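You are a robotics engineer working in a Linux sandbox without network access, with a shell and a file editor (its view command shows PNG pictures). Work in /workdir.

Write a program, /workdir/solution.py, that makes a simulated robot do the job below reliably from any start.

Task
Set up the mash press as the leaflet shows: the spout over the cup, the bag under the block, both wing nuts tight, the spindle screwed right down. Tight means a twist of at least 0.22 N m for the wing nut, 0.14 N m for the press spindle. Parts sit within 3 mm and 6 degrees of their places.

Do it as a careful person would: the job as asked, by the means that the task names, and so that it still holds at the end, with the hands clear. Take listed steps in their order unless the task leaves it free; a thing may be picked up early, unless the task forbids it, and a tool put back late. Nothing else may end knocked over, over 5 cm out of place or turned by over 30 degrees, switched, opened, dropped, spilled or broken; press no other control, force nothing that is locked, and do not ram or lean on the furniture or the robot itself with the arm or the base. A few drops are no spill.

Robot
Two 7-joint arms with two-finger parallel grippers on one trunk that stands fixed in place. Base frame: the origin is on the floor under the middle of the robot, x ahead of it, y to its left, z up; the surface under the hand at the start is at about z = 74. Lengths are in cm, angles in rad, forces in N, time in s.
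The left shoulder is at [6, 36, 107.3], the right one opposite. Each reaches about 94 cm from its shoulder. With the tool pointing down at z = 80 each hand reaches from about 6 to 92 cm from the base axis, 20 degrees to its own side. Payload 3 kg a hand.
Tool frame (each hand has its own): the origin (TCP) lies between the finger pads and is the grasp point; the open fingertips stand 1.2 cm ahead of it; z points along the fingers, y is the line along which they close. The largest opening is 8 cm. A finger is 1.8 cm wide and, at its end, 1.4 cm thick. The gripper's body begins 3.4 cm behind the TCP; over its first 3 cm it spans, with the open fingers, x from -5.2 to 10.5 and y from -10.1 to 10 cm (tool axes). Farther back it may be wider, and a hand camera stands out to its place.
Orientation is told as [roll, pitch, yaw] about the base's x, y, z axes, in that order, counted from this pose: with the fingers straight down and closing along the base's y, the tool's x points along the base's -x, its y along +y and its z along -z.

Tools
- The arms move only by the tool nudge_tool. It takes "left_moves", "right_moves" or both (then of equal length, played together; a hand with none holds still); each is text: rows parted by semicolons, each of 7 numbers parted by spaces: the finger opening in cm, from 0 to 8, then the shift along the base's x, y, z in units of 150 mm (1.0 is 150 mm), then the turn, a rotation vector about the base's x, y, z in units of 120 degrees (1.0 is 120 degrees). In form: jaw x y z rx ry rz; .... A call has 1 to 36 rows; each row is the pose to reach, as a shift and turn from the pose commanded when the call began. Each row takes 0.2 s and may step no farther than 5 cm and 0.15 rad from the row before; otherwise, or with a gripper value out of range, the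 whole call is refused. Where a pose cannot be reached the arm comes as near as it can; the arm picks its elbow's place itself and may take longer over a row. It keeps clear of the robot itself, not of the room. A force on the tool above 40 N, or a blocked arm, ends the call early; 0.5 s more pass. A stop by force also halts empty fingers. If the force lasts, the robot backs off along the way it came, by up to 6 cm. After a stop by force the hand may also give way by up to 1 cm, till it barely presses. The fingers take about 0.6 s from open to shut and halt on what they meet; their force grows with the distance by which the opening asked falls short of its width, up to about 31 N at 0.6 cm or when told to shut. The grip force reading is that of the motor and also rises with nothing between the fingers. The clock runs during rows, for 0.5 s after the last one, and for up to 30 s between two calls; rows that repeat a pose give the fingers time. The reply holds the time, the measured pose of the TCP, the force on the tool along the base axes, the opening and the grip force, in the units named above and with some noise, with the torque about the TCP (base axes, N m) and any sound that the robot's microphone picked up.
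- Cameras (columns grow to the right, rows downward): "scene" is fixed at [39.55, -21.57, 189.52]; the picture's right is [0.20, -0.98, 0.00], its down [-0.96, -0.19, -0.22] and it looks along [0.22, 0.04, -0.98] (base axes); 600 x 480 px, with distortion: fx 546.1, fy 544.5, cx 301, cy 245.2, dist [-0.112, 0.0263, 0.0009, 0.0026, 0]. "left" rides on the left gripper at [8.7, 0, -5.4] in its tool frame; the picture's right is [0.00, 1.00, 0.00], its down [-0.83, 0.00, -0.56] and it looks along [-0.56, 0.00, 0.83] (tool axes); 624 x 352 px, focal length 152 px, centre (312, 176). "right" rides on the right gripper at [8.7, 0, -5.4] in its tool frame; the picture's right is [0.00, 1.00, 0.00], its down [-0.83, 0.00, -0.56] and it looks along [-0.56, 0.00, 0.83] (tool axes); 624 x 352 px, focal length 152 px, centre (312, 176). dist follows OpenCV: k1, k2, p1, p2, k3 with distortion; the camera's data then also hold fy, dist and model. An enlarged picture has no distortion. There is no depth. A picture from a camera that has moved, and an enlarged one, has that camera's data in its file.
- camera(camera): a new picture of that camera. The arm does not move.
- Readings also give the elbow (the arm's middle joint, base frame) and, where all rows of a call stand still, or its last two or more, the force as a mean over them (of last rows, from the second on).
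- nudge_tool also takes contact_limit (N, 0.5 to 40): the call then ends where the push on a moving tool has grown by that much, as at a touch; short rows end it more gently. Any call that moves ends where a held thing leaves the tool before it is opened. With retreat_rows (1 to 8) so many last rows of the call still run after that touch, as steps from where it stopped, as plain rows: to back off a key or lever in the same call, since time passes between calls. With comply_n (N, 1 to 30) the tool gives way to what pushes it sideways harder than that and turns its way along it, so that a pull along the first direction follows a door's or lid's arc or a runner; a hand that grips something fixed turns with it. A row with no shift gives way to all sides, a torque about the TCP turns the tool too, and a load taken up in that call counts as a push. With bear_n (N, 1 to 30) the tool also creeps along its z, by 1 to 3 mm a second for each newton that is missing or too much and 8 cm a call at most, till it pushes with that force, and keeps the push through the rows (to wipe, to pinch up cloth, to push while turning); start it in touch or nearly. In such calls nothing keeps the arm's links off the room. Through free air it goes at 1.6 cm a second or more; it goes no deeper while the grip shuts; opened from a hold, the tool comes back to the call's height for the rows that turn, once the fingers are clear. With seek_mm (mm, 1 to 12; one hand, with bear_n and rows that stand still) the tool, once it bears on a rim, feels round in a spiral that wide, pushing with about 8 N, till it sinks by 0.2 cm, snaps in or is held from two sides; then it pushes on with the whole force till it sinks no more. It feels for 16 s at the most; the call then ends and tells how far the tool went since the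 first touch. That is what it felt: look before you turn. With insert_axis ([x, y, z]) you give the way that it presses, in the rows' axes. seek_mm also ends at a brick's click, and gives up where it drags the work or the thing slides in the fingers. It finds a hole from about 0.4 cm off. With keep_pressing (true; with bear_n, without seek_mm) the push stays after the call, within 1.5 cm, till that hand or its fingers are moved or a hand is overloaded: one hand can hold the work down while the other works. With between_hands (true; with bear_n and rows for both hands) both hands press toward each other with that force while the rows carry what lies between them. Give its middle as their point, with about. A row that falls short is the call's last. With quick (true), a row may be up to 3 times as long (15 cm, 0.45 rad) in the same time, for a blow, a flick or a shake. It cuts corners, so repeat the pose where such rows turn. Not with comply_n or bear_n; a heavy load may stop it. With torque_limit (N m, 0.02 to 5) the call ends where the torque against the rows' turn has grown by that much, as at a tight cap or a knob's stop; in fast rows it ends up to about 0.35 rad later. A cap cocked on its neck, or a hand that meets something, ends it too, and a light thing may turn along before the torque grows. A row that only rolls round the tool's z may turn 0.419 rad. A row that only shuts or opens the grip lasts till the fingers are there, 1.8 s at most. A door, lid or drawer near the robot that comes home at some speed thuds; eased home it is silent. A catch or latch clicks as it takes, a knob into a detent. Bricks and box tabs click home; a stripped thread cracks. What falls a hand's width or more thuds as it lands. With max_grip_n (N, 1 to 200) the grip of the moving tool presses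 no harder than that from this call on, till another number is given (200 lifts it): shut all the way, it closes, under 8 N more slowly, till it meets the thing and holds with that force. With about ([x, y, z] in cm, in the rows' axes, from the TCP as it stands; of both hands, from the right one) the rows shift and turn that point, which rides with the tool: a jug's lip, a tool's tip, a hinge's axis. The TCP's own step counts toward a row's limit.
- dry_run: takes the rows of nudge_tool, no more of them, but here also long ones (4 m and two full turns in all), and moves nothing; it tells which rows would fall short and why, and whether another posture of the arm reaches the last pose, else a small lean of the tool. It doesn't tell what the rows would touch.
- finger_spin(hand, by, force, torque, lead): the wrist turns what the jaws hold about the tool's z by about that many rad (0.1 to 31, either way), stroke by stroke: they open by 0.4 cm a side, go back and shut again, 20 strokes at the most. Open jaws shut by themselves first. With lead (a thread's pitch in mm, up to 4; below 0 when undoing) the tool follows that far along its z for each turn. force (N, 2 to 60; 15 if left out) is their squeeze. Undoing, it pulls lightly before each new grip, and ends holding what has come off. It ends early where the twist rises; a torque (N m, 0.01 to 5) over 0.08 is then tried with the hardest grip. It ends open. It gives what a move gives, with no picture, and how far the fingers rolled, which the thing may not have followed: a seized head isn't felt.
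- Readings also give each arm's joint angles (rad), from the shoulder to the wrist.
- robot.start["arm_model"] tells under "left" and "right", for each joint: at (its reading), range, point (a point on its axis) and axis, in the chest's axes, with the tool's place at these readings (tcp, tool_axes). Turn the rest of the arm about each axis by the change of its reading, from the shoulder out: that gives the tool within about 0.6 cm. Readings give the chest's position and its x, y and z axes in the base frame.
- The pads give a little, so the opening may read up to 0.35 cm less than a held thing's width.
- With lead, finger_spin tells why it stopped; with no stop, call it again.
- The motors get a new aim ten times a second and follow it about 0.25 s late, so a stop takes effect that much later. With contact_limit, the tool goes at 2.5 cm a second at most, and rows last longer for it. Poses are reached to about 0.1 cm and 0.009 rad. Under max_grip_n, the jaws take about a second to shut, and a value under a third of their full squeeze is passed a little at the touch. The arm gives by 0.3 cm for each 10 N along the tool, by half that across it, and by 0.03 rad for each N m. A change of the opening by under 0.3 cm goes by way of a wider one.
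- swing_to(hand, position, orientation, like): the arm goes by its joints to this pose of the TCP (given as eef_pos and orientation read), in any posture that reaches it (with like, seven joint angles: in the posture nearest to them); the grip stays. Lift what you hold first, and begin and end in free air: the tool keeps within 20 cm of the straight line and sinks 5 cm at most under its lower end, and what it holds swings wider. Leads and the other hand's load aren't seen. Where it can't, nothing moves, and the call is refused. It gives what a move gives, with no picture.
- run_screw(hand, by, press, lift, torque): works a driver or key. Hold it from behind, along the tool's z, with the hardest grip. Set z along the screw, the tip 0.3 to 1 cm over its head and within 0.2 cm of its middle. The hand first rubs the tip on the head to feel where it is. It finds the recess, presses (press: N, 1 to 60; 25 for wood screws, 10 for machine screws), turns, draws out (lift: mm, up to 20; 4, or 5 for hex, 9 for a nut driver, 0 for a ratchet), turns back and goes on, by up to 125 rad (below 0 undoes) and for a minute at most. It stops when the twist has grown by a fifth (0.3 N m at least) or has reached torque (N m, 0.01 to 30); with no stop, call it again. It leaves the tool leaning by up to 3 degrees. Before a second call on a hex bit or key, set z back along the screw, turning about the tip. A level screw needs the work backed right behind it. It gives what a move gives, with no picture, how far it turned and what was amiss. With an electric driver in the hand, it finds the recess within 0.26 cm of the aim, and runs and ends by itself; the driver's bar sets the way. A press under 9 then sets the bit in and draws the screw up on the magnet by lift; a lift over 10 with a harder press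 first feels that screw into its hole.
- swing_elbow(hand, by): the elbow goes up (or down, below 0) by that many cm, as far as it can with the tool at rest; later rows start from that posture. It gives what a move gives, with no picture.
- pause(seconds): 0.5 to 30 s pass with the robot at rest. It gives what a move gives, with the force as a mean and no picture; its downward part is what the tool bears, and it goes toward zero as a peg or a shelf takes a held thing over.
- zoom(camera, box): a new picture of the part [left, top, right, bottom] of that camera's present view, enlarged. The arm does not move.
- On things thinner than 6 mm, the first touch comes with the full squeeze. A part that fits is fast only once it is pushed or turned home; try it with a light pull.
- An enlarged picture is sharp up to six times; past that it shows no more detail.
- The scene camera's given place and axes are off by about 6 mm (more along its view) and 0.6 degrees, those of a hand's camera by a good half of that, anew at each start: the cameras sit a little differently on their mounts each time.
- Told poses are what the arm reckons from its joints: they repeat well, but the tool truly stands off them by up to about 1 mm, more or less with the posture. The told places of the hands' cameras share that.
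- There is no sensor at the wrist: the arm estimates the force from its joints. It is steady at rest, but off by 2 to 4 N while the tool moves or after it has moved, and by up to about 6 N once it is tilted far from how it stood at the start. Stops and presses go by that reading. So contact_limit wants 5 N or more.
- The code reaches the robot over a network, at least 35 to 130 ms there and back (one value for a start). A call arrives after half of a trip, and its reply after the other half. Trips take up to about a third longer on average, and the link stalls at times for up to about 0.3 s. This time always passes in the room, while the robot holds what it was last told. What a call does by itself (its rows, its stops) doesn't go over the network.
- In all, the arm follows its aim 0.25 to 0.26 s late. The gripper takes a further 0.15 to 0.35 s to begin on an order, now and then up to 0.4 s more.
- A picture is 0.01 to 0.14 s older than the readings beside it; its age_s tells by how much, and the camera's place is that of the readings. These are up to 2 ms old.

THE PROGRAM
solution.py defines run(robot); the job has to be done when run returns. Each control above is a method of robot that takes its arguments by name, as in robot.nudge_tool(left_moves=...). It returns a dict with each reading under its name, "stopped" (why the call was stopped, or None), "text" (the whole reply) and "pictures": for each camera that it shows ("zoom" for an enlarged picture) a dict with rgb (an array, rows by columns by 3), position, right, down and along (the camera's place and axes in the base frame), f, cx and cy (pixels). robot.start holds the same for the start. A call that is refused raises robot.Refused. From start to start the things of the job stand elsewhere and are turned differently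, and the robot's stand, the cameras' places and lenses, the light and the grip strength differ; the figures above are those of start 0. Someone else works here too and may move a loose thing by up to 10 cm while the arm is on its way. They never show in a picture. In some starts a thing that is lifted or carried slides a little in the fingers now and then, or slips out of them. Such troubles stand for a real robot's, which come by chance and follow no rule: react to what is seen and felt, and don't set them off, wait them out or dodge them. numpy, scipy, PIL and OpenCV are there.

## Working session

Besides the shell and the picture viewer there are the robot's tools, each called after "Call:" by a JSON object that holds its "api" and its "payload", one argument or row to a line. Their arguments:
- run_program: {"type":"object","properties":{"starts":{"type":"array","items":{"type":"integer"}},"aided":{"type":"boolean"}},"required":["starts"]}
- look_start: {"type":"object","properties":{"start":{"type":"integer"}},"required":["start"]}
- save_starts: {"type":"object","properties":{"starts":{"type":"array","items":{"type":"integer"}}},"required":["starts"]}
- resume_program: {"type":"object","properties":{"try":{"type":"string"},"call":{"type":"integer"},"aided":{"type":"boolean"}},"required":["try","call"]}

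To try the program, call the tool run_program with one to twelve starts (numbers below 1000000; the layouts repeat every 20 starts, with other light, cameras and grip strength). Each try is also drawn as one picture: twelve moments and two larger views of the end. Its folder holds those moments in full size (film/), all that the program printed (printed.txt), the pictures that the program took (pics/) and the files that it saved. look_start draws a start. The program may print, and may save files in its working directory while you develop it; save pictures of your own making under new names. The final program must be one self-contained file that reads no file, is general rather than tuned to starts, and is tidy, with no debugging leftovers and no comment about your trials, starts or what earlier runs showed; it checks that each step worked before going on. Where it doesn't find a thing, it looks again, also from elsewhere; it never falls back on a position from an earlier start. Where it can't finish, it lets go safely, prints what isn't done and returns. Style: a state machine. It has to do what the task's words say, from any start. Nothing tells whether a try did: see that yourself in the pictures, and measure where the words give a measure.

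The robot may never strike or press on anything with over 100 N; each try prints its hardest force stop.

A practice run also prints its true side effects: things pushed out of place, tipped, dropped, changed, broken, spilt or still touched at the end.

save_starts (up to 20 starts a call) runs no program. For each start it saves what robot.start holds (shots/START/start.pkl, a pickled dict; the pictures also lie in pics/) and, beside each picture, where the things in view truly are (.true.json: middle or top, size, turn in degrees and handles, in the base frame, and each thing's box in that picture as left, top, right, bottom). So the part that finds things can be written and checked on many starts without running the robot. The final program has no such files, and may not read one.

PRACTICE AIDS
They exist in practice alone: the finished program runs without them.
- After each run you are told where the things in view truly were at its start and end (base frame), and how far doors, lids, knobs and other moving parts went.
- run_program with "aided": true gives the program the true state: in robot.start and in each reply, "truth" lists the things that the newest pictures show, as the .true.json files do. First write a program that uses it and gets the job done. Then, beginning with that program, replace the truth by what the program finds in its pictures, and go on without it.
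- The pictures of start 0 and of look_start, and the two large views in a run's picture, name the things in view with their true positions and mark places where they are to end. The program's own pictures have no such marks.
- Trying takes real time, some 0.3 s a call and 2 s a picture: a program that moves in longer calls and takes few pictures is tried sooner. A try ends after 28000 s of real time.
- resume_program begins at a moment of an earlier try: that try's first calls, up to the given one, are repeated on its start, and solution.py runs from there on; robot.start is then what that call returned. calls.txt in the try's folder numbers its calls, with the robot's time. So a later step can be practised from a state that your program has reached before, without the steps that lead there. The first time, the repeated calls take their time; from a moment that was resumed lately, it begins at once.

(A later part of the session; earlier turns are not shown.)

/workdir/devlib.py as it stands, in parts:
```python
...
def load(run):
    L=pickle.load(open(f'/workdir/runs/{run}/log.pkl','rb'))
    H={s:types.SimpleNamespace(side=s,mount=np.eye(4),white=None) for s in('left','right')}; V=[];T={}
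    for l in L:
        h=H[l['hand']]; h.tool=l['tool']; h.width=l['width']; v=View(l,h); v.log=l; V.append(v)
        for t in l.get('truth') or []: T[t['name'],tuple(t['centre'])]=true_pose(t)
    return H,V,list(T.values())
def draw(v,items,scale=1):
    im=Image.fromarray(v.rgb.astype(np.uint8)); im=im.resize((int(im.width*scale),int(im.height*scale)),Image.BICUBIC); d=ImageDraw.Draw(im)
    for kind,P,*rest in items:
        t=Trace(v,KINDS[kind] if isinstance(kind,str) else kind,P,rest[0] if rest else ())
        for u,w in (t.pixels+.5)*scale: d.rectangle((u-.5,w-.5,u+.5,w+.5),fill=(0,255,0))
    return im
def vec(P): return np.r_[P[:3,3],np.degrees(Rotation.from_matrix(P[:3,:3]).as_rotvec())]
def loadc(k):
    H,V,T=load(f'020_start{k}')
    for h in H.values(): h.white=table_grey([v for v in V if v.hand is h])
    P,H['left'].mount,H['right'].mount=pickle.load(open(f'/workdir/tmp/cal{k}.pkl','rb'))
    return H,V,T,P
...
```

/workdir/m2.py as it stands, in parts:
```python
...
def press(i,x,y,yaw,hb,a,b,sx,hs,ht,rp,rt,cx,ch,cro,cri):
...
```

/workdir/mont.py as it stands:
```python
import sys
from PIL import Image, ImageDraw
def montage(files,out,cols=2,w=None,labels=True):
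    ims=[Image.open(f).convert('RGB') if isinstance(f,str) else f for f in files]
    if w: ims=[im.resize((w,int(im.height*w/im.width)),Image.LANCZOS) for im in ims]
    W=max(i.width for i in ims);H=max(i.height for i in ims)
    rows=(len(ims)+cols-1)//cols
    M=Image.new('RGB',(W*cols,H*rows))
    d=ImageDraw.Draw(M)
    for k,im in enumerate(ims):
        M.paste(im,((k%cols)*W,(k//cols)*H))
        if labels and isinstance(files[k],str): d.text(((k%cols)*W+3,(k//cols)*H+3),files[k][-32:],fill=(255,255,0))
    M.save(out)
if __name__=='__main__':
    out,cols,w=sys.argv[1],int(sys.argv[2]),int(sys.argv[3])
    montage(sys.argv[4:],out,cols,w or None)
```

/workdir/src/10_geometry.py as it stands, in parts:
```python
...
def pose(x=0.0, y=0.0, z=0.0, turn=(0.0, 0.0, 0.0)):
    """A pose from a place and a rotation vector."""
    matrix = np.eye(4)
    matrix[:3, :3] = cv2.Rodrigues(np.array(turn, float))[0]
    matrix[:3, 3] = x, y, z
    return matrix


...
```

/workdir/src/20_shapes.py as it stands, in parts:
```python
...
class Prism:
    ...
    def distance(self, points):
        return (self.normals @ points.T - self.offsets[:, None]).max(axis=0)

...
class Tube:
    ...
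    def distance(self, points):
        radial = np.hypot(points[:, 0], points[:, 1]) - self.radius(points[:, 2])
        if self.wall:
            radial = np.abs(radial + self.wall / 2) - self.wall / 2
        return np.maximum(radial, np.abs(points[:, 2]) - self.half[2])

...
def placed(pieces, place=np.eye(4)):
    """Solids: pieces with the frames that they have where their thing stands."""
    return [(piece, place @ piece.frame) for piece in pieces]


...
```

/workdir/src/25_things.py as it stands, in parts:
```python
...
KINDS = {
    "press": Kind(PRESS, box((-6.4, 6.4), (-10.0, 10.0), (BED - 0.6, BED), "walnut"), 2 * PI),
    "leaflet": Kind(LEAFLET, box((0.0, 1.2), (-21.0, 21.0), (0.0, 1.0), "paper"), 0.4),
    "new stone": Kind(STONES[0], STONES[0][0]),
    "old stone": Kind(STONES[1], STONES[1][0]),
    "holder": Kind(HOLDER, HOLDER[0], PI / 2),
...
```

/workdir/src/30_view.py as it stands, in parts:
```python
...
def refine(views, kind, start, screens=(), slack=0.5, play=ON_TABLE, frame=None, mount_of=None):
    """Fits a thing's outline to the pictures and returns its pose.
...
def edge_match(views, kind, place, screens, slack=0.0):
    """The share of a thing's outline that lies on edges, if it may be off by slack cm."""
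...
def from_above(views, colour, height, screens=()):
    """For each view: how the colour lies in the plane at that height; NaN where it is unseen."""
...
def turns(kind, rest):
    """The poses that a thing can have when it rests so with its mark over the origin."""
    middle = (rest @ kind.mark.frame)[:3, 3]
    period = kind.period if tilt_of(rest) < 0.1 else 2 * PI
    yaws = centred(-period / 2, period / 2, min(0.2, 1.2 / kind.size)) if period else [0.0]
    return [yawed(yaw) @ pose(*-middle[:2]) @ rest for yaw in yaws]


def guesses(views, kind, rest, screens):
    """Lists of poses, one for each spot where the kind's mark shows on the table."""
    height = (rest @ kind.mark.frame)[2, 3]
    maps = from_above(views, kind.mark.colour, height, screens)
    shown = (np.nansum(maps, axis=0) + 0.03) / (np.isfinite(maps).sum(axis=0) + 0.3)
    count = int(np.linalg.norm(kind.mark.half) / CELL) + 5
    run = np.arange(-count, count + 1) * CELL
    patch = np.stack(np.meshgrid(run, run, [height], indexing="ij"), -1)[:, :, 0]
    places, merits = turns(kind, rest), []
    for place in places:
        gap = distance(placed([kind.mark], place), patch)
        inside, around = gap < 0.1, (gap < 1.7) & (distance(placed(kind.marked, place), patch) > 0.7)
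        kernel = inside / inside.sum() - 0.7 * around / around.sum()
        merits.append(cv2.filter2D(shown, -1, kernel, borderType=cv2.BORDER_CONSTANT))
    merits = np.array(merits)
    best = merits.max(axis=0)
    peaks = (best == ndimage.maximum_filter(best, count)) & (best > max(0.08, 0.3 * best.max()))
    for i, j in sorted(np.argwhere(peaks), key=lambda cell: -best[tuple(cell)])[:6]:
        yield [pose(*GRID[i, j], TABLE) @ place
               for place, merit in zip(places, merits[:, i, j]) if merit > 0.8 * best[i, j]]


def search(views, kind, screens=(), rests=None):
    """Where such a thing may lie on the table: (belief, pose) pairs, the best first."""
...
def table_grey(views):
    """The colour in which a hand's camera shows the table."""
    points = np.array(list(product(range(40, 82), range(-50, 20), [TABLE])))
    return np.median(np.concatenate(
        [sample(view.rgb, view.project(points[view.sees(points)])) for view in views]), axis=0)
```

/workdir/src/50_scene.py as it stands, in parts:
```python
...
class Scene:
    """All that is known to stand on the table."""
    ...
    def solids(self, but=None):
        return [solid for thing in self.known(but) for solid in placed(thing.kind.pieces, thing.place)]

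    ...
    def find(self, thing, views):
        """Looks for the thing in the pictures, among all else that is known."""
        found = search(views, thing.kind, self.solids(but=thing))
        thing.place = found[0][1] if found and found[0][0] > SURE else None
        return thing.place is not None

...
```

View /workdir/start0/pics/000_scene.png

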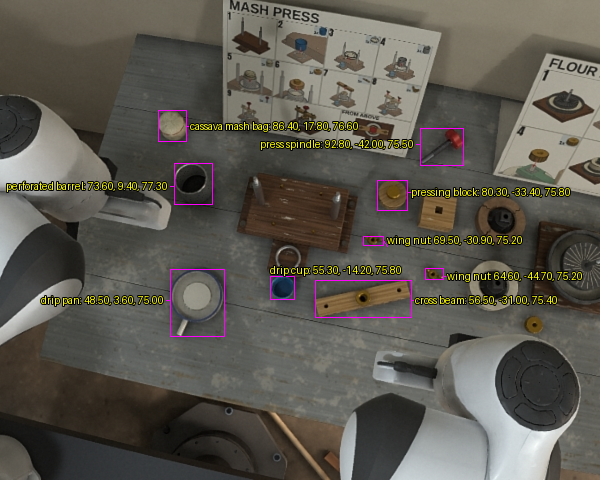

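```bash
cd /workdir; export OMP_NUM_THREADS=1 OPENBLAS_NUM_THREADS=1; cat lay.py; cat > t_leaf.py <<'E'
from devlib import *
for k in eval(sys.argv[1]):
    H,V,T,P=loadc(k); S=Scene(); S.press.place=P
    res=search(V,KINDS['leaflet'],S.solids())
    print(k,vec(P)[[0,1,5]],' | '.join(f'{b:.2f} {vec(p)[[0,1,5]].round(1)}' for b,p in res),flush=True)
E
python t_leaf.py "range(20)"
```

```text
import json,glob,sys
def truth(k):
    T={}
    for cam in ('scene','left','right'):
        for t in json.load(open(f'/workdir/shots/{k}/pics/000_{cam}.true.json'))['things']:
            T[(t['name'],tuple(t['centre']))]=t
    return list(T.values())
if __name__=='__main__':
  for k in range(20):
    T=truth(k)
    s=' '.join(f"{t['name'].split()[-1][:4]}({t['centre'][0]:.0f},{t['centre'][1]:.0f}"+(f",{t['yaw']:.0f})" if t['name'].split()[-1] in('spindle','beam','pan','nut') else ')') for t in sorted(T,key=lambda t:t['name'].split()[-1]))
    print(k,s)
0 [ 72.14 -14.11  -0.2 ] 0.82 [ 90.2 -14.2  -0. ] | 0.62 [ 90.1 -76.2  -0.1] | 0.23 [104.1 -81.6   8. ] | 0.20 [ 30.8 -41.3  -2.5] | 0.18 [ 51.  -48.8   2.9]
1 [ 66.95 -18.93   0.2 ] 0.77 [ 83.1 -19.1  -0.7] | 0.28 [ 96.6 -84.    9.1] | 0.23 [45.2  2.9  0.1] | 0.20 [ 25.4 -45.5   1. ] | 0.19 [104.9 -29.6  -5. ] | 0.19 [26.   8.1  0.8]
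2 [ 67.01 -18.99   0.09] 0.73 [ 84.9 -19.1   0.2] | 0.54 [ 85.  -80.1   0.6] | 0.34 [ 96.9 -84.9   5.4] | 0.18 [ 26.7 -30.2  -2.5] | 0.18 [25.9 -9.4  2.7] | 0.18 [45.5  6.2  4.2]
3 [ 72.02 -13.84   0.12] 0.64 [ 89.5 -14.4   1.8] | 0.61 [ 90.1 -76.    0.6] | 0.28 [ 50.4 -48.5  -0.5] | 0.28 [104.7 -84.1   8.2] | 0.22 [ 31.8 -41.1  -4.8] | 0.21 [ 31.4 -25.8   1.1]
4 [ 66.98 -18.94   0.04] 0.77 [ 84.4 -17.6  -3.6] | 0.53 [ 85.  -80.2   0. ] | 0.24 [ 95.8 -84.   11. ] | 0.18 [ 53.2 -47.1   6.3] | 0.18 [ 26.1 -34.1   0.1] | 0.13 [105.9 -21.1  -3.6]
5 [ 67.03 -19.14  -0.01] 0.71 [ 85.  -81.4  -0. ] | 0.68 [ 85.4 -15.3  -1.8] | 0.31 [ 96.1 -84.4   8.4] | 0.15 [ 26.4 -29.    0.9] | 0.15 [26.3  8.3 -2.4] | 0.13 [107.8 -11.2   2.7]
6 [ 71.98 -13.88   0.12] 0.76 [ 89.9 -13.9   0.1] | 0.61 [ 90.2 -76.    0.2] | 0.29 [104.7 -84.3   7.9] | 0.20 [ 31.5 -26.4   1.1] | 0.19 [30.9 -9.5  3.9] | 0.17 [51.6  4.4 -5.7]
7 [ 71.99 -13.97  -0.07] 0.75 [ 89.9 -14.    0.1] | 0.63 [ 90.1 -76.1   0.1] | 0.26 [104.5 -85.2   7.7] | 0.21 [ 31.  -41.5  -2.7] | 0.15 [51.3 -0.2 -5.6]
8 [ 72.01 -13.92  -0.08] 0.79 [ 90.6 -15.1   0.8] | 0.66 [ 90.  -76.    0.4] | 0.24 [104.5 -84.9   7.8] | 0.19 [ 31.  -42.3  -2.6] | 0.13 [ 52.3 -71.3  -7.3] | 0.11 [ 58.8 -26.6   5.2]
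9 [ 67.01 -18.93  -0.01] 0.72 [ 85.5 -17.7   0.1] | 0.33 [ 97.  -84.4   9.1] | 0.26 [ 45.1 -33.2   0.7] | 0.23 [ 44.9 -53.1   0.7] | 0.18 [45.1  0.7 -0.7] | 0.16 [ 27.6 -36.    6.3]
10 [ 71.95 -13.87   0.11] 0.81 [ 89.5 -16.1   1.3] | 0.63 [ 90.  -75.9   0.5] | 0.23 [104.5 -84.4   7.5] | 0.22 [ 54.8 -62.6  -1.1] | 0.21 [ 30.7 -41.9  -2.6]
11 [ 67.01 -19.06  -0.  ] 0.72 [ 84.9 -19.1   0.1] | 0.52 [ 84.9 -79.8   0.4] | 0.35 [ 96.6 -84.8   5.4] | 0.24 [47.1  1.5 -6.7] | 0.20 [ 53.3 -48.2   5.2] | 0.15 [ 26.9 -30.7   1. ]
12 [ 72.03 -13.98   0.03] 0.70 [ 90.1 -13.9   0.1] | 0.58 [ 90.2 -76.    0.1] | 0.28 [104.4 -84.3   8. ] | 0.26 [ 50.3 -29.1   0.1] | 0.19 [ 30.6 -26.6  -2.4] | 0.19 [ 30.5 -40.3   2.6]
13 [ 72.11 -14.03  -1.13] 0.77 [ 90.6 -19.9   0.5] | 0.59 [ 90.3 -76.2   0.2] | 0.25 [101.1 -84.8  10.7] | 0.25 [ 50.3 -50.6   0.8] | 0.24 [ 50.2 -29.6   0.2] | 0.23 [ 30.6 -43.2  -2.2]
14 [76.92 -8.93 -0.01] 0.74 [94.6 -4.1  1.4] | 0.57 [ 95.1 -70.9   0.1] | 0.19 [ 36.4 -36.6  -3. ] | 0.18 [ 53.6 -43.   -5.5]
15 [ 67.05 -18.91  -0.03] 0.73 [ 85.  -19.   -0.2] | 0.47 [ 84.9 -75.7   0.3] | 0.26 [ 97.4 -85.9   7.7] | 0.18 [25.9  5.2 -1.1] | 0.18 [ 26.7 -31.3  -2.8] | 0.17 [ 26.2 -13.9   0.6]
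16 [ 71.99 -13.95   0.03] 0.75 [ 89.3 -11.8   1.5] | 0.60 [ 90.  -76.1   0.5] | 0.28 [104.4 -84.7   7.8] | 0.22 [30.4 -3.9  1.6] | 0.20 [ 31.4 -24.8   1.6]
17 [ 67.01 -18.96   0.12] 0.69 [ 85.5 -21.2   0.3] | 0.50 [ 85.1 -77.4   0.4] | 0.33 [ 96.9 -84.8   5.4] | 0.19 [107.2 -33.3  -0.6] | 0.18 [ 26.6 -28.9  -1.2] | 0.16 [ 26.5 -13.3  -0.8]
18 [ 71.94 -14.03  -0.06] 0.81 [ 89.9 -14.1  -0.2] | 0.57 [ 90.1 -76.1   0.1] | 0.24 [ 50.  -40.6   0.8] | 0.22 [ 30.4 -54.    1.3] | 0.21 [101.1 -84.3  10. ] | 0.17 [ 65.9 -45.1   7.4]
19 [ 72.03 -18.96   0.12] 0.73 [ 89.9 -19.    0.2] | 0.66 [ 90.3 -81.1   0.3] | 0.30 [100.1 -82.9  10.7] | 0.21 [30.5 -7.8  2.5] | 0.19 [ 50.5 -32.6   2.3] | 0.15 [ 31.5 -35.6   0.7]
```

```bash
cd /workdir; export OMP_NUM_THREADS=1 OPENBLAS_NUM_THREADS=1; python lay.py; cat > t_v.py <<'E'
from devlib import *
k=int(sys.argv[1]); H,V,T,P=loadc(k)
ims=[draw(v,[('leaflet',P@pose(18,0)),('leaflet',P@pose(18,-62))]) for v in V]
W=Image.new('RGB',(624*3,352*4))
for i,im in enumerate(ims): W.paste(im,(624*(i%3),352*(i//3)))
W.save('tmp/v.png')
E
python t_v.py 13
```

```text
0 bag(86,18) barr(74,9) beam(56,-31,-66) bloc(80,-33) cup(55,-14) nut(70,-31,-88) nut(65,-45,72) pan(48,4,-102) spin(93,-42,46)
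1 bag(76,6) barr(77,-4) beam(45,-40,20) bloc(70,-39) cup(54,-7) nut(50,-27,-40) nut(50,-50,173) pan(57,10,88) spin(85,-49,81)
2 bag(75,3) barr(79,-8) beam(47,-42,126) bloc(71,-37) cup(50,-12) nut(53,-28,-92) nut(62,-39,-110) pan(60,6,89) spin(83,-49,-161)
3 bag(81,14) barr(82,4) beam(48,-30,62) bloc(81,-33) cup(53,-7) hold(78,-44) mill(65,-58) nut(59,-24,89) nut(68,-30,23) pan(53,8,-137) spin(63,-44,-157)
4 bag(76,13) barr(66,9) beam(43,-40,-147) bloc(78,-39) cup(58,-11) nut(59,-42,-149) nut(78,-32,-112) pan(41,3,-111) spin(90,-48,171)
5 bag(56,-3) barr(69,2) beam(49,-40,154) bloc(73,-39) cup(52,-12) nut(63,-40,-146) nut(62,-51,-37) pan(61,17,175) spin(90,-50,30)
6 bag(79,8) barr(82,-4) beam(53,-24,-58) bloc(84,-24) cup(59,-7) nut(68,-33,-113) nut(54,-39,85) pan(63,9,-164) spin(81,-36,97)
7 bag(81,9) barr(84,-1) beam(56,-28,-27) bloc(84,-24) cup(54,1) mill(65,-58) nut(71,-34,154) nut(50,-43,164) nut(58,-68,90) pan(58,16,60) spin(71,-45,23)
8 bag(79,11) barr(84,-1) beam(52,-28,121) bloc(84,-32) cup(51,-7) nut(65,-30,0) nut(63,-34,172) pan(62,12,169) spin(71,-40,-134)
9 bag(79,10) barr(78,-11) beam(44,-32,27) bloc(74,-38) cup(55,-9) nut(63,-36,-135) nut(61,-46,-162) pan(63,8,-146) spin(84,-47,-4)
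10 bag(83,9) barr(67,3) beam(54,-42,21) bloc(83,-32) cup(54,-15) nut(70,-32,100) nut(68,-41,-94) pan(62,20,100) spin(78,-48,109)
11 bag(67,4) barr(79,-12) beam(48,-30,-78) bloc(79,-37) cup(54,-6) nut(69,-39,87) nut(56,-44,-13) pan(51,14,-28) spin(84,-48,109)
12 bag(69,22) barr(80,12) beam(43,-26,61) bloc(83,-30) cup(57,-8) nut(69,-38,166) nut(68,-45,5) pan(61,7,-24) spin(94,-45,-174)
13 bag(73,18) barr(83,7) beam(45,-26,166) bloc(84,-23) cup(59,-5) nut(65,-32,77) nut(58,-38,13) pan(55,12,43) spin(80,-33,56)
14 bag(78,25) barr(83,13) beam(53,-25,-117) bloc(86,-25) cup(65,1) nut(74,-26,-163) nut(64,-33,101) pan(68,12,78) spin(87,-41,-125)
15 bag(84,8) barr(79,-17) beam(40,-45,127) bloc(76,-39) cup(49,-10) hold(73,-48) mill(60,-62) nut(49,-31,-153) nut(64,-42,173) nut(53,-72,90) pan(61,9,27) spin(84,-48,-7)
16 bag(73,25) barr(72,7) beam(56,-36,-76) bloc(78,-34) cup(45,-12) nut(54,-18,-121) nut(64,-37,53) pan(55,16,22) spin(89,-42,-34)
17 bag(73,0) barr(79,-14) beam(45,-28,130) bloc(78,-38) cup(47,-11) mill(60,-62) nut(59,-42,-126) nut(63,-52,148) pan(54,6,82) spin(81,-50,177)
18 bag(88,16) barr(76,7) beam(52,-12,-56) bloc(81,-30) cup(58,3) hold(78,-44) mill(65,-58) nut(62,-35,-154) nut(59,-41,-94) nut(58,-68,90) pan(61,18,33) spin(94,-42,-43)
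19 bag(74,19) barr(82,-27) beam(60,-40,-92) bloc(76,-39) cup(55,-3) nut(67,-35,82) nut(70,-49,-92) pan(52,14,-94) spin(84,-46,21)
```

View /workdir/tmp/v.png

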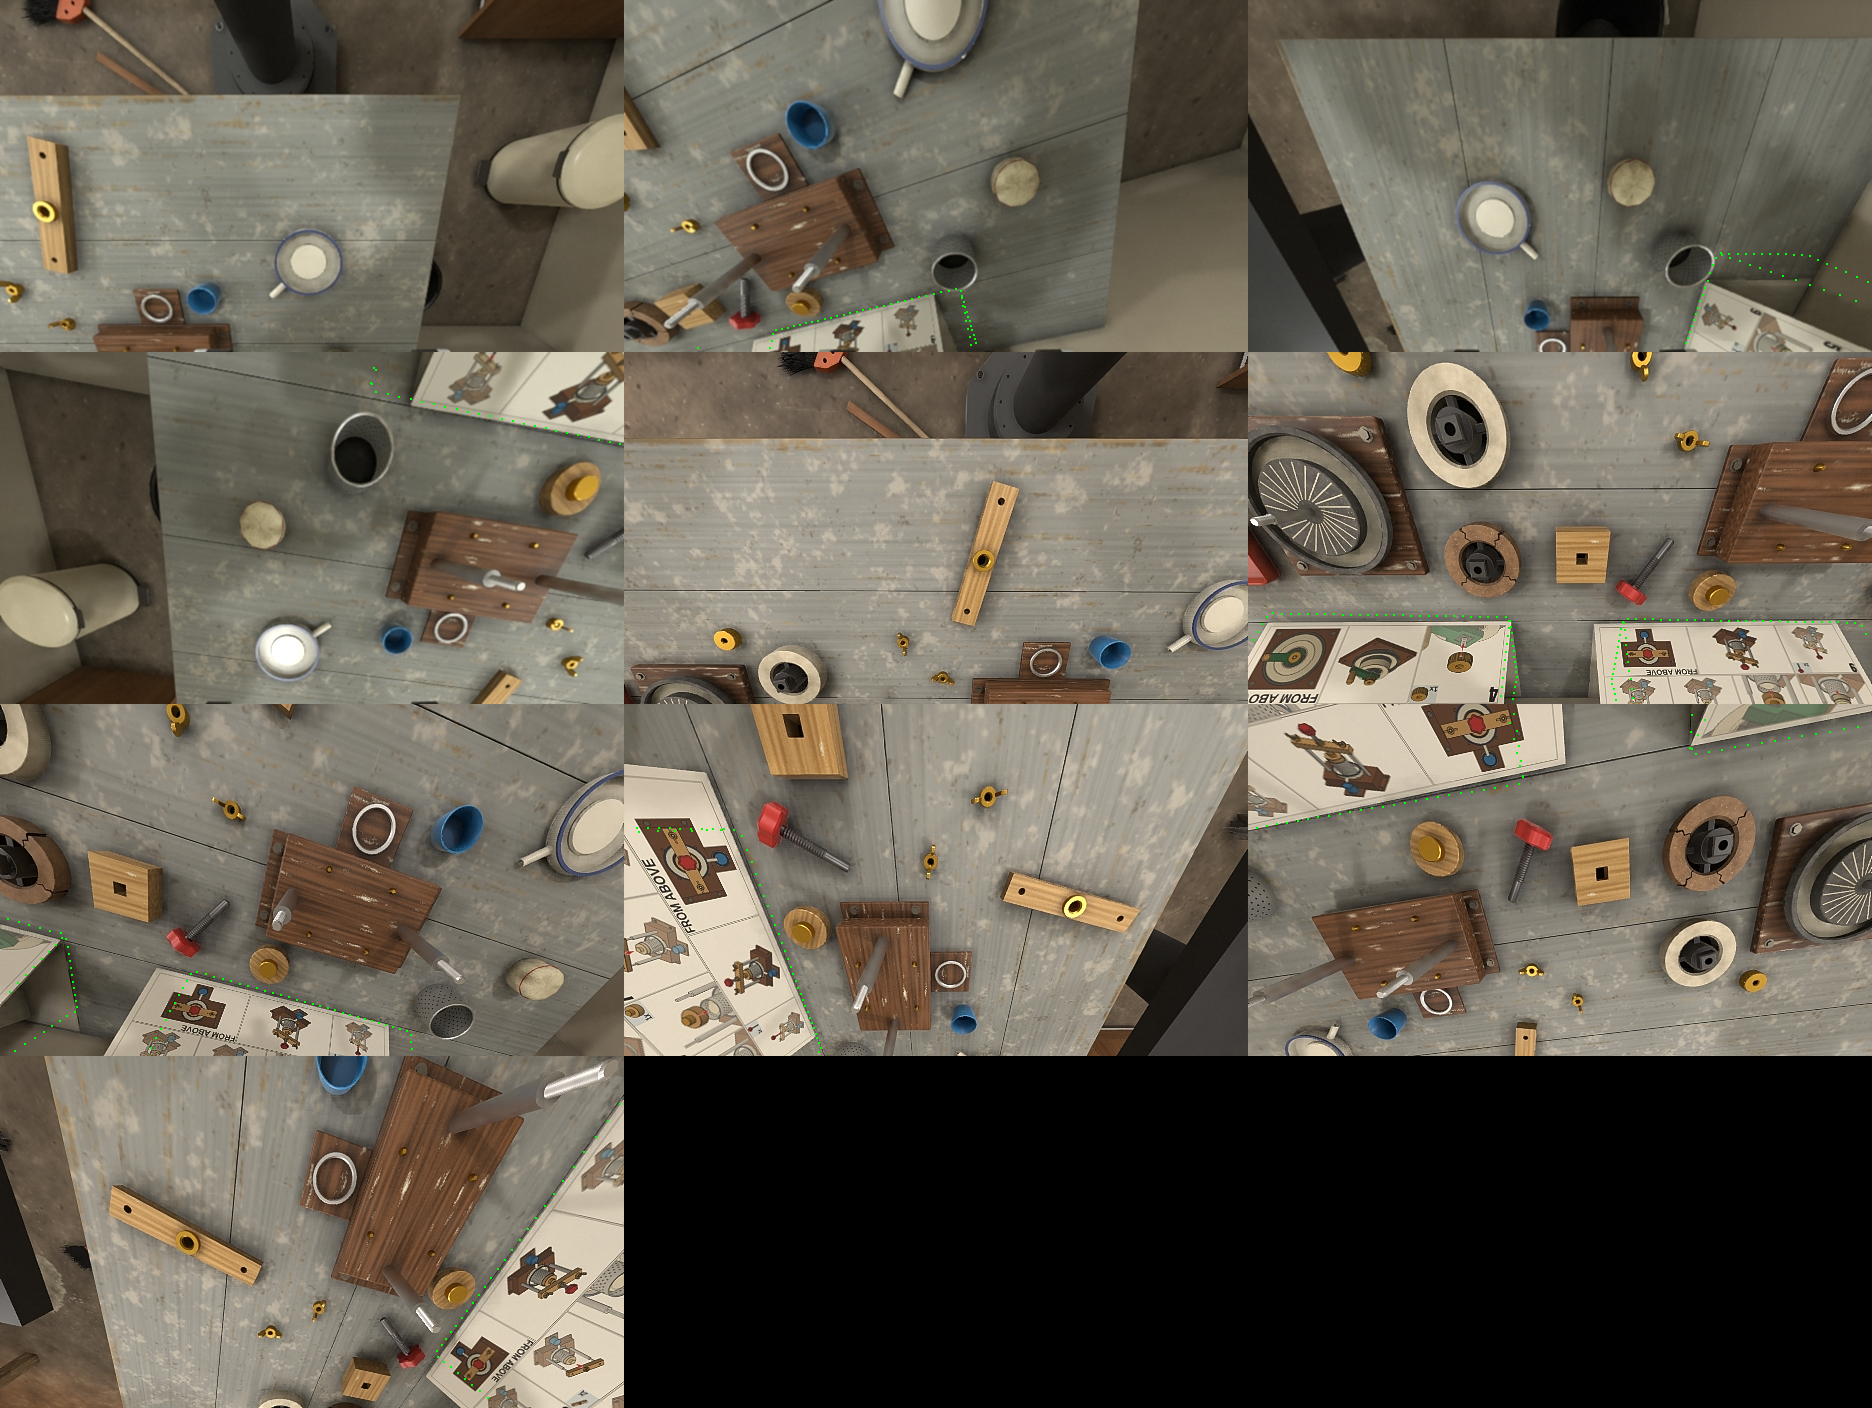

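```bash
cd /workdir; export OMP_NUM_THREADS=1 OPENBLAS_NUM_THREADS=1; sed -i 's/ndimage.maximum_filter(best, count))/ndimage.maximum_filter(best, min(count, 20)))/' src/30_view.py
cat > t_cal.py <<'E'
from devlib import *
for k in eval(sys.argv[1]):
    H,V,T=load(f'020_start{k}'); t0=time.time()
    for h in H.values(): h.white=table_grey([v for v in V if v.hand is h])
    R=[v for v in V if v.hand is H['right']]; Lf=[v for v in V if v.hand is H['left']]
    S=Scene(); S.find(S.press,R); K=S.press.kind; P=S.press.place; line=f'{k} {vec(P)[[0,1,5]]}'
    for sl in (0.8,0.5,0.0):
        P=refine(R,K,P,slack=sl,mount_of=H['right']); line+=f' | {vec(P)[[0,1,5]]} {edge_match(R,K,P,()):.2f}'
    print(line,vec(H['right'].mount))
E
python t_cal.py "range(10)" > tmp/a.txt & python t_cal.py "range(10,20)" > tmp/b.txt; wait; cat tmp/a.txt tmp/b.txt; python t_leaf.py "[1,9,15,17]"
```

```text
0 [ 71.9  -14.23   0.28] | [ 72.14 -14.11  -0.2 ] 0.74 | [ 72.12 -14.1   -0.18] 0.74 | [ 72.12 -14.1   -0.19] 0.74 [ 0.23  0.19 -0.37 -0.25 -0.28  0.25]
1 [ 67.05 -19.05   0.13] | [ 66.95 -18.93   0.2 ] 0.79 | [ 66.95 -18.94   0.18] 0.79 | [ 66.95 -18.93   0.17] 0.79 [ 0.2  -0.22  0.06 -0.22  0.21 -0.33]
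2 [ 67.64 -19.39  -0.11] | [ 67.01 -18.99   0.09] 0.79 | [ 67.02 -18.98   0.08] 0.79 | [ 67.02 -18.98   0.08] 0.79 [ 0.52 -0.3  -0.35 -0.    0.26 -0.51]
3 [ 72.05 -14.23  -0.21] | [ 72.02 -13.84   0.12] 0.78 | [ 72.02 -13.84   0.1 ] 0.78 | [ 72.02 -13.84   0.11] 0.78 [ 0.02 -0.14 -0.74 -0.27 -0.07  0.03]
4 [ 67.01 -19.05   0.36] | [ 66.98 -18.94   0.04] 0.79 | [ 66.98 -18.94   0.02] 0.79 | [ 66.98 -18.94   0.02] 0.79 [ 0.29 -0.32 -0.21 -0.38 -0.37  0.17]
5 [ 67.09 -19.48  -0.24] | [ 67.03 -19.14  -0.01] 0.78 | [ 67.03 -19.13  -0.01] 0.78 | [ 67.03 -19.13  -0.01] 0.78 [ 0.16  0.01 -0.09 -0.12  0.2   0.09]
6 [ 72.11 -13.88   0.19] | [ 71.98 -13.88   0.12] 0.80 | [ 71.98 -13.88   0.12] 0.80 | [ 71.98 -13.88   0.12] 0.80 [ 0.01 -0.21 -0.09 -0.18 -0.02 -0.21]
7 [ 71.85 -13.94   0.13] | [ 71.99 -13.97  -0.07] 0.76 | [ 71.99 -13.97  -0.07] 0.76 | [ 71.99 -13.97  -0.07] 0.76 [ 0.18 -0.07  0.09 -0.32 -0.24  0.06]
8 [ 72.09 -14.15   0.85] | [ 72.01 -13.92  -0.08] 0.74 | [ 72.   -13.92  -0.09] 0.74 | [ 72.   -13.91  -0.09] 0.74 [ 0.28 -0.03 -0.49 -0.08  0.05  0.21]
9 [ 67.31 -19.18   0.03] | [ 67.01 -18.93  -0.01] 0.75 | [ 67.01 -18.93  -0.03] 0.75 | [ 67.01 -18.93  -0.02] 0.75 [ 0.06 -0.01 -0.59 -0.12  0.34  0.22]
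10 [ 72.04 -14.13   0.93] | [ 71.95 -13.87   0.11] 0.77 | [ 71.95 -13.87   0.09] 0.77 | [ 71.95 -13.87   0.08] 0.77 [-0.01 -0.12 -0.4  -0.07  0.18 -0.02]
11 [ 66.9  -19.03   0.04] | [ 67.01 -19.06  -0.  ] 0.76 | [ 67.01 -19.06  -0.01] 0.76 | [ 67.01 -19.06  -0.01] 0.76 [-0.31  0.04 -0.04 -0.22  0.27  0.16]
12 [ 72.16 -14.04   0.1 ] | [ 72.03 -13.98   0.03] 0.73 | [ 72.03 -13.98   0.01] 0.73 | [ 72.03 -13.98   0.01] 0.73 [ 0.04  0.18 -0.46  0.02 -0.17 -0.37]
13 [ 71.89 -13.63  -2.75] | [ 72.11 -14.03  -1.13] 0.69 | [ 72.07 -14.08  -0.21] 0.79 | [ 72.08 -14.08  -0.17] 0.79 [-0.52  0.1   0.69 -0.06 -0.23  0.15]
14 [76.89 -8.84 -0.08] | [76.92 -8.93 -0.01] 0.74 | [76.93 -8.96 -0.07] 0.74 | [76.93 -8.96 -0.07] 0.74 [ 0.24 -0.18  0.46 -0.07 -0.13 -0.07]
15 [ 67.11 -18.77  -0.06] | [ 67.05 -18.91  -0.03] 0.78 | [ 67.05 -18.91  -0.03] 0.78 | [ 67.05 -18.91  -0.03] 0.78 [-0.04 -0.3   0.15 -0.35 -0.15 -0.24]
16 [ 72.17 -14.19   0.38] | [ 71.99 -13.95   0.03] 0.77 | [ 71.99 -13.95   0.02] 0.77 | [ 71.99 -13.95   0.02] 0.77 [-0.07 -0.19 -0.33 -0.1   0.04  0.03]
17 [ 67.13 -19.01   0.11] | [ 67.01 -18.96   0.12] 0.78 | [ 67.01 -18.96   0.14] 0.78 | [ 67.01 -18.96   0.12] 0.78 [ 0.13 -0.18  0.08 -0.   -0.01 -0.1 ]
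18 [ 71.8  -13.97  -0.  ] | [ 71.94 -14.03  -0.06] 0.76 | [ 71.94 -14.03  -0.06] 0.76 | [ 71.94 -14.03  -0.07] 0.76 [-0.15  0.06 -0.08 -0.13 -0.06  0.38]
19 [ 72.12 -19.06   0.37] | [ 72.03 -18.96   0.12] 0.78 | [ 72.03 -18.96   0.1 ] 0.78 | [ 72.03 -18.96   0.11] 0.78 [-0.11 -0.06 -0.17  0.13 -0.03  0.36]
1 [ 66.95 -18.93   0.2 ] 0.77 [ 83.1 -19.1  -0.7] | 0.28 [ 96.6 -84.    9.1] | 0.20 [ 25.4 -45.5   1. ] | 0.19 [26.   8.1  0.8] | 0.18 [ 26.1 -20.4   0.7] | 0.17 [25.5  0.1  2.3]
9 [ 67.01 -18.93  -0.01] 0.72 [ 85.5 -17.7   0.1] | 0.33 [ 97.  -84.4   9.1] | 0.31 [104.6 -88.1  -0.5] | 0.26 [ 45.1 -33.2   0.7] | 0.21 [ 94.3 -24.6   8.9] | 0.16 [ 27.6 -36.    6.3]
15 [ 67.05 -18.91  -0.03] 0.73 [ 85.  -19.   -0.2] | 0.47 [ 84.9 -75.7   0.3] | 0.37 [ 84.9 -39.   -0.5] | 0.26 [ 97.4 -85.9   7.7] | 0.18 [25.9  5.2 -1.1] | 0.17 [ 26.2 -13.9   0.6]
17 [ 67.01 -18.96   0.12] 0.69 [ 85.5 -21.2   0.3] | 0.40 [ 85.  -39.2   0.9] | 0.19 [25.8 -0.3  2.4] | 0.19 [ 26.3 -20.4   0.8] | 0.18 [ 26.6 -28.9  -1.2] | 0.16 [ 26.5 -13.3  -0.8]
```

```bash
cd /workdir; export OMP_NUM_THREADS=1 OPENBLAS_NUM_THREADS=1; cat > t_v.py <<'E'
from devlib import *
ims=[]
for k in (1,9,17):
    H,V,T,P=loadc(k)
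    maps=from_above(V,'paper',0.5)
    shown=(np.nansum(maps, axis=0) + 0.03) / (np.isfinite(maps).sum(axis=0) + 0.3)
    ims.append(Image.fromarray((shown[::-1,::-1]*255).astype(np.uint8)).resize((624,352)).convert('RGB'))
    ims.append(draw(V[5],[('leaflet',P@pose(18,-62))])); ims.append(draw(V[8],[('leaflet',P@pose(18,-62))]))
W=Image.new('RGB',(624*3,352*3))
for i,im in enumerate(ims): W.paste(im,(624*(i%3),352*(i//3)))
W.save('tmp/v.png')
E
python t_v.py
```

```text
(no output)
```

View /workdir/tmp/v.png

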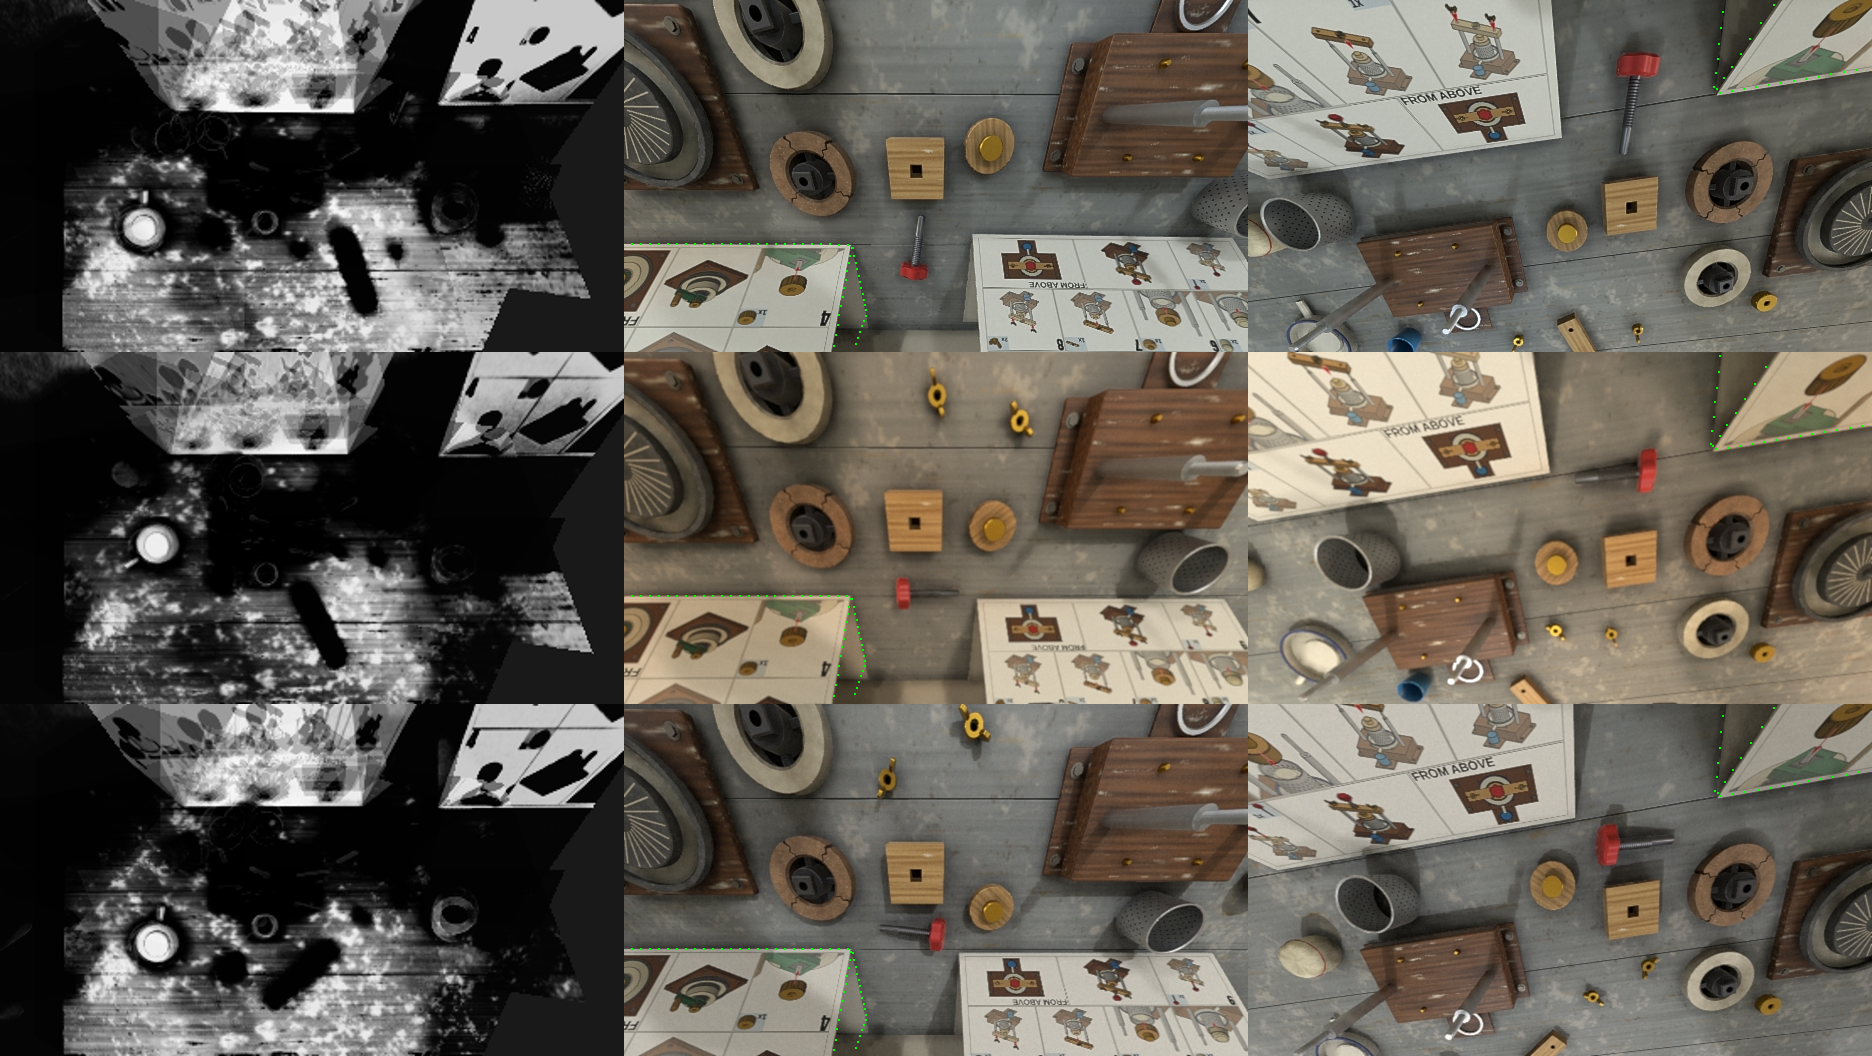

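```bash
cd /workdir; export OMP_NUM_THREADS=1 OPENBLAS_NUM_THREADS=1; sed -i 's/box((0.0, 1.2), (-21.0, 21.0), (0.0, 1.0), "paper")/box((0.0, 5.0), (-21.0, 21.0), (0.0, 1.0), "paper")/' src/25_things.py; sed -i 's/key=lambda cell: -best\[tuple(cell)\])\[:6\]/key=lambda cell: -best[tuple(cell)])[:10]/; s/min(count, 20)/count/' src/30_view.py; time (python t_leaf.py "range(10)" > tmp/a.txt & python t_leaf.py "range(10,20)" > tmp/b.txt; wait); cat tmp/a.txt tmp/b.txt | cut -c1-150
```

```text
0 [ 72.14 -14.11  -0.2 ] 0.82 [ 90.2 -14.2  -0.1] | 0.62 [ 90.1 -76.2  -0.1] | 0.25 [101.8 -85.1   6.9] | 0.20 [ 30.8 -42.4  -2.3] | 0.17 [ 47.8   9.3
1 [ 66.95 -18.93   0.2 ] 0.78 [ 83.2 -19.1  -0.7] | 0.37 [ 96.9 -84.8   5.3] | 0.21 [25.4  6.3 -1.4] | 0.20 [ 51.6 -48.3  -9.2] | 0.20 [ 25.2 -51.5   
2 [ 67.01 -18.99   0.09] 0.73 [ 84.8 -19.1   0.1] | 0.34 [ 96.9 -84.9   5.5] | 0.21 [ 53.3 -47.2   6.3] | 0.21 [45.5 10.  -2.3] | 0.20 [ 26.9 -25.    
3 [ 72.02 -13.84   0.12] 0.77 [ 89.4 -11.7   1.4] | 0.60 [ 90.2 -75.9  -0.7] | 0.25 [101.1 -84.5  11. ] | 0.25 [ 50.2 -46.1  -0.8] | 0.22 [ 31.2 -25.4
4 [ 66.98 -18.94   0.04] 0.79 [ 84.5 -17.6  -3.6] | 0.36 [ 93.4 -83.2  10.6] | 0.24 [ 45.2 -32.5   0.1] | 0.20 [ 51.  -48.1  -4. ] | 0.18 [ 27.3 -37.3
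5 [ 67.03 -19.14  -0.01] 0.68 [ 85.4 -15.3  -1.8] | 0.34 [ 96.6 -85.1   5.1] | 0.19 [45.8  8.8 -2.6] | 0.17 [26.3  7.7 -4. ] | 0.13 [ 26.8 -37.7   3.3
6 [ 71.98 -13.88   0.12] 0.76 [ 89.9 -13.9   0.1] | 0.29 [101.1 -83.5   4.8] | 0.19 [ 31.6 -27.    5. ] | 0.19 [30.9 -9.4  3.8] | 0.17 [ 60.   13.4 -1
7 [ 71.99 -13.97  -0.07] 0.75 [ 89.9 -14.    0.1] | 0.65 [ 90.  -76.   -0.8] | 0.28 [ 99.5 -84.6   9.2] | 0.24 [ 50.6 -50.5   1.9] | 0.20 [ 30.8 -38.9
8 [ 72.01 -13.92  -0.08] 0.79 [ 90.6 -15.1   0.8] | 0.64 [ 90.2 -75.9   0. ] | 0.25 [ 99.2 -84.4   5.3] | 0.19 [ 31.  -39.7   4. ] | 0.17 [55.8 -5.2 -
9 [ 67.01 -18.93  -0.01] 0.72 [ 85.5 -17.7   0.1] | 0.34 [ 93.4 -83.6   5.8] | 0.28 [105.1  11.1   2.1] | 0.27 [ 42.7 -81.9 -10.6] | 0.26 [ 45.2 -33.4
10 [ 71.95 -13.87   0.11] 0.82 [ 89.5 -16.1   1.3] | 0.61 [ 90.2 -75.9   0.1] | 0.28 [101.2 -85.2  11.1] | 0.23 [ 30.7 -44.6  -2.5] | 0.20 [ 51.3 -66.
11 [ 67.01 -19.06  -0.  ] 0.72 [ 84.9 -19.1   0.1] | 0.35 [ 93.2 -83.1  10.8] | 0.24 [47.2  0.1 -7.4] | 0.22 [100.6 -22.   -1.2] | 0.20 [25.4  6.8 -1.
12 [ 72.03 -13.98   0.03] 0.70 [ 90.1 -13.9   0.1] | 0.31 [100.8 -85.2  10.4] | 0.24 [ 50.5 -42.3   2.2] | 0.22 [ 30.4 -11.   -1.1] | 0.19 [ 31.2 -38.
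13 [ 72.11 -14.03  -1.13] 0.77 [ 90.6 -19.9   0.5] | 0.59 [ 90.3 -76.2   0.2] | 0.30 [ 30.4 -47.4   0.4] | 0.26 [100.6 -85.2   9.1] | 0.19 [ 45.9  -2.
14 [76.92 -8.93 -0.01] 0.71 [94.6 -4.   1.5] | 0.59 [ 95.1 -71.7   0.2] | 0.23 [ 35.7 -40.8  -2.4] | 0.21 [ 56.8 -43.    5.2]
15 [ 67.05 -18.91  -0.03] 0.73 [ 85.  -19.   -0.2] | 0.37 [ 93.3 -82.6  10.7] | 0.25 [ 45.6 -34.4   2.6] | 0.23 [ 43.8 -75.7  -7. ] | 0.23 [ 47.6 -52.
16 [ 71.99 -13.95   0.03] 0.77 [ 89.3 -11.8   1.6] | 0.30 [100.1 -84.    8.1] | 0.22 [50.6  6.  -2.2] | 0.21 [30.8 -3.   2.6]
17 [ 67.01 -18.96   0.12] 0.69 [ 85.5 -21.2   0.3] | 0.36 [ 93.6 -83.1  10.3] | 0.25 [25.5  6.  -1.6] | 0.21 [47.1 -8.8 -7.2] | 0.21 [47.6  5.9  7.6] 
18 [ 71.94 -14.03  -0.06] 0.81 [ 89.9 -14.1  -0.2] | 0.44 [ 82.6 -77.2  -1.3] | 0.26 [ 30.1 -53.2  -0.2] | 0.21 [ 99.  -85.1   5.6] | 0.21 [ 51.5 -43.
19 [ 72.03 -18.96   0.12] 0.73 [ 89.9 -19.    0.2] | 0.38 [102.2 -85.   -1.6] | 0.24 [30.5  6.9 -1.4] | 0.19 [ 31.2 -36.5   4.2] | 0.16 [50.8 18.9 -1.
real	0m15.841s
user	0m29.868s
sys	0m0.439s
```

```bash
cd /workdir; export OMP_NUM_THREADS=1 OPENBLAS_NUM_THREADS=1; sed -i 's/box((0.0, 5.0), (-21.0, 21.0), (0.0, 1.0), "paper")/box((0.0, 0.9), (-21.0, 21.0), (0.0, 0.6), "paper")/' src/25_things.py; cat > t_g.py <<'E'
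from devlib import *
for k in eval(sys.argv[1]):
    H,V,T,P=loadc(k); S=Scene(); S.press.place=P
    W=pickle.load(open(f'tmp/world{k}.pkl','rb')); S.things[1].place=W[1]
    kind=KINDS['leaflet']; screens=S.solids(); rest=np.eye(4)
    height = (rest @ kind.mark.frame)[2, 3]
    maps = from_above(V, kind.mark.colour, height, screens)
    shown = (np.nansum(maps, axis=0) + 0.03) / (np.isfinite(maps).sum(axis=0) + 0.3)
    count = int(np.linalg.norm(kind.mark.half) / CELL) + 5
    run = np.arange(-count, count + 1) * CELL
    patch = np.stack(np.meshgrid(run, run, [height], indexing="ij"), -1)[:, :, 0]
    places, merits = turns(kind, rest), []
    for place in places:
        gap = distance(placed([kind.mark], place), patch)
        inside, around = gap < 0.1, (gap < 1.7) & (distance(placed(kind.marked, place), patch) > 0.7)
        kernel = inside / inside.sum() - 0.7 * around / around.sum()
        merits.append(cv2.filter2D(shown, -1, kernel, borderType=cv2.BORDER_CONSTANT))
    best=np.array(merits).max(0)
    peaks = (best == ndimage.maximum_filter(best, 12)) & (best > 0.08)
    print(k,vec(P)[:2].round(),[(*GRID[i,j].round().astype(int).tolist(),round(float(best[i,j]),2)) for i,j in sorted(np.argwhere(peaks), key=lambda cell: -best[tuple(cell)])[:14]])
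E
python t_g.py "[1,2,9,15,17,18]"
```

```text
1 [ 67. -19.] [(27, -47, 0.65), (27, -37, 0.63), (100, -18, 0.56), (100, -28, 0.54), (27, -20, 0.52), (27, -8, 0.5), (26, 7, 0.5), (26, 3, 0.49), (98, -83, 0.42), (86, -82, 0.36), (104, -83, 0.35), (106, -22, 0.35), (104, -88, 0.35), (106, -29, 0.35)]
2 [ 67. -19.] [(27, -9, 0.61), (27, -4, 0.6), (27, -20, 0.6), (27, -24, 0.6), (27, -30, 0.6), (26, 7, 0.58), (86, -82, 0.56), (101, -18, 0.45), (101, -27, 0.43), (98, -84, 0.42), (105, -89, 0.34), (102, -34, 0.34), (104, -84, 0.34), (106, -22, 0.31)]
9 [ 67. -19.] [(102, -15, 0.42), (102, -26, 0.41), (105, -88, 0.4), (27, -37, 0.39), (105, -83, 0.39), (27, -41, 0.39), (105, -79, 0.37), (98, -84, 0.36), (47, -33, 0.32), (30, -38, 0.32), (30, -44, 0.32), (27, -54, 0.29), (26, -20, 0.29), (27, -8, 0.28)]
15 [ 67. -19.] [(86, -82, 0.54), (102, -18, 0.48), (102, -27, 0.46), (27, 1, 0.45), (27, -14, 0.44), (27, -23, 0.43), (27, -30, 0.43), (27, -36, 0.43), (98, -83, 0.42), (27, -43, 0.42), (27, -47, 0.42), (42, -76, 0.37), (105, -83, 0.35), (105, -34, 0.35)]
17 [ 67. -19.] [(27, -10, 0.61), (27, -30, 0.61), (27, -36, 0.61), (27, -20, 0.6), (27, -25, 0.6), (86, -82, 0.49), (102, -20, 0.45), (106, -89, 0.43), (102, -30, 0.42), (106, -83, 0.42), (98, -84, 0.41), (106, -80, 0.4), (30, -37, 0.35), (105, -11, 0.33)]
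18 [ 72. -14.] [(90, -76, 0.59), (91, -80, 0.57), (31, -52, 0.54), (31, -42, 0.52), (32, -36, 0.47), (106, -10, 0.45), (106, -20, 0.45), (41, -74, 0.42), (105, -83, 0.42), (84, -83, 0.4), (84, -78, 0.39), (85, -68, 0.34), (32, -15, 0.31), (52, -38, 0.31)]
```

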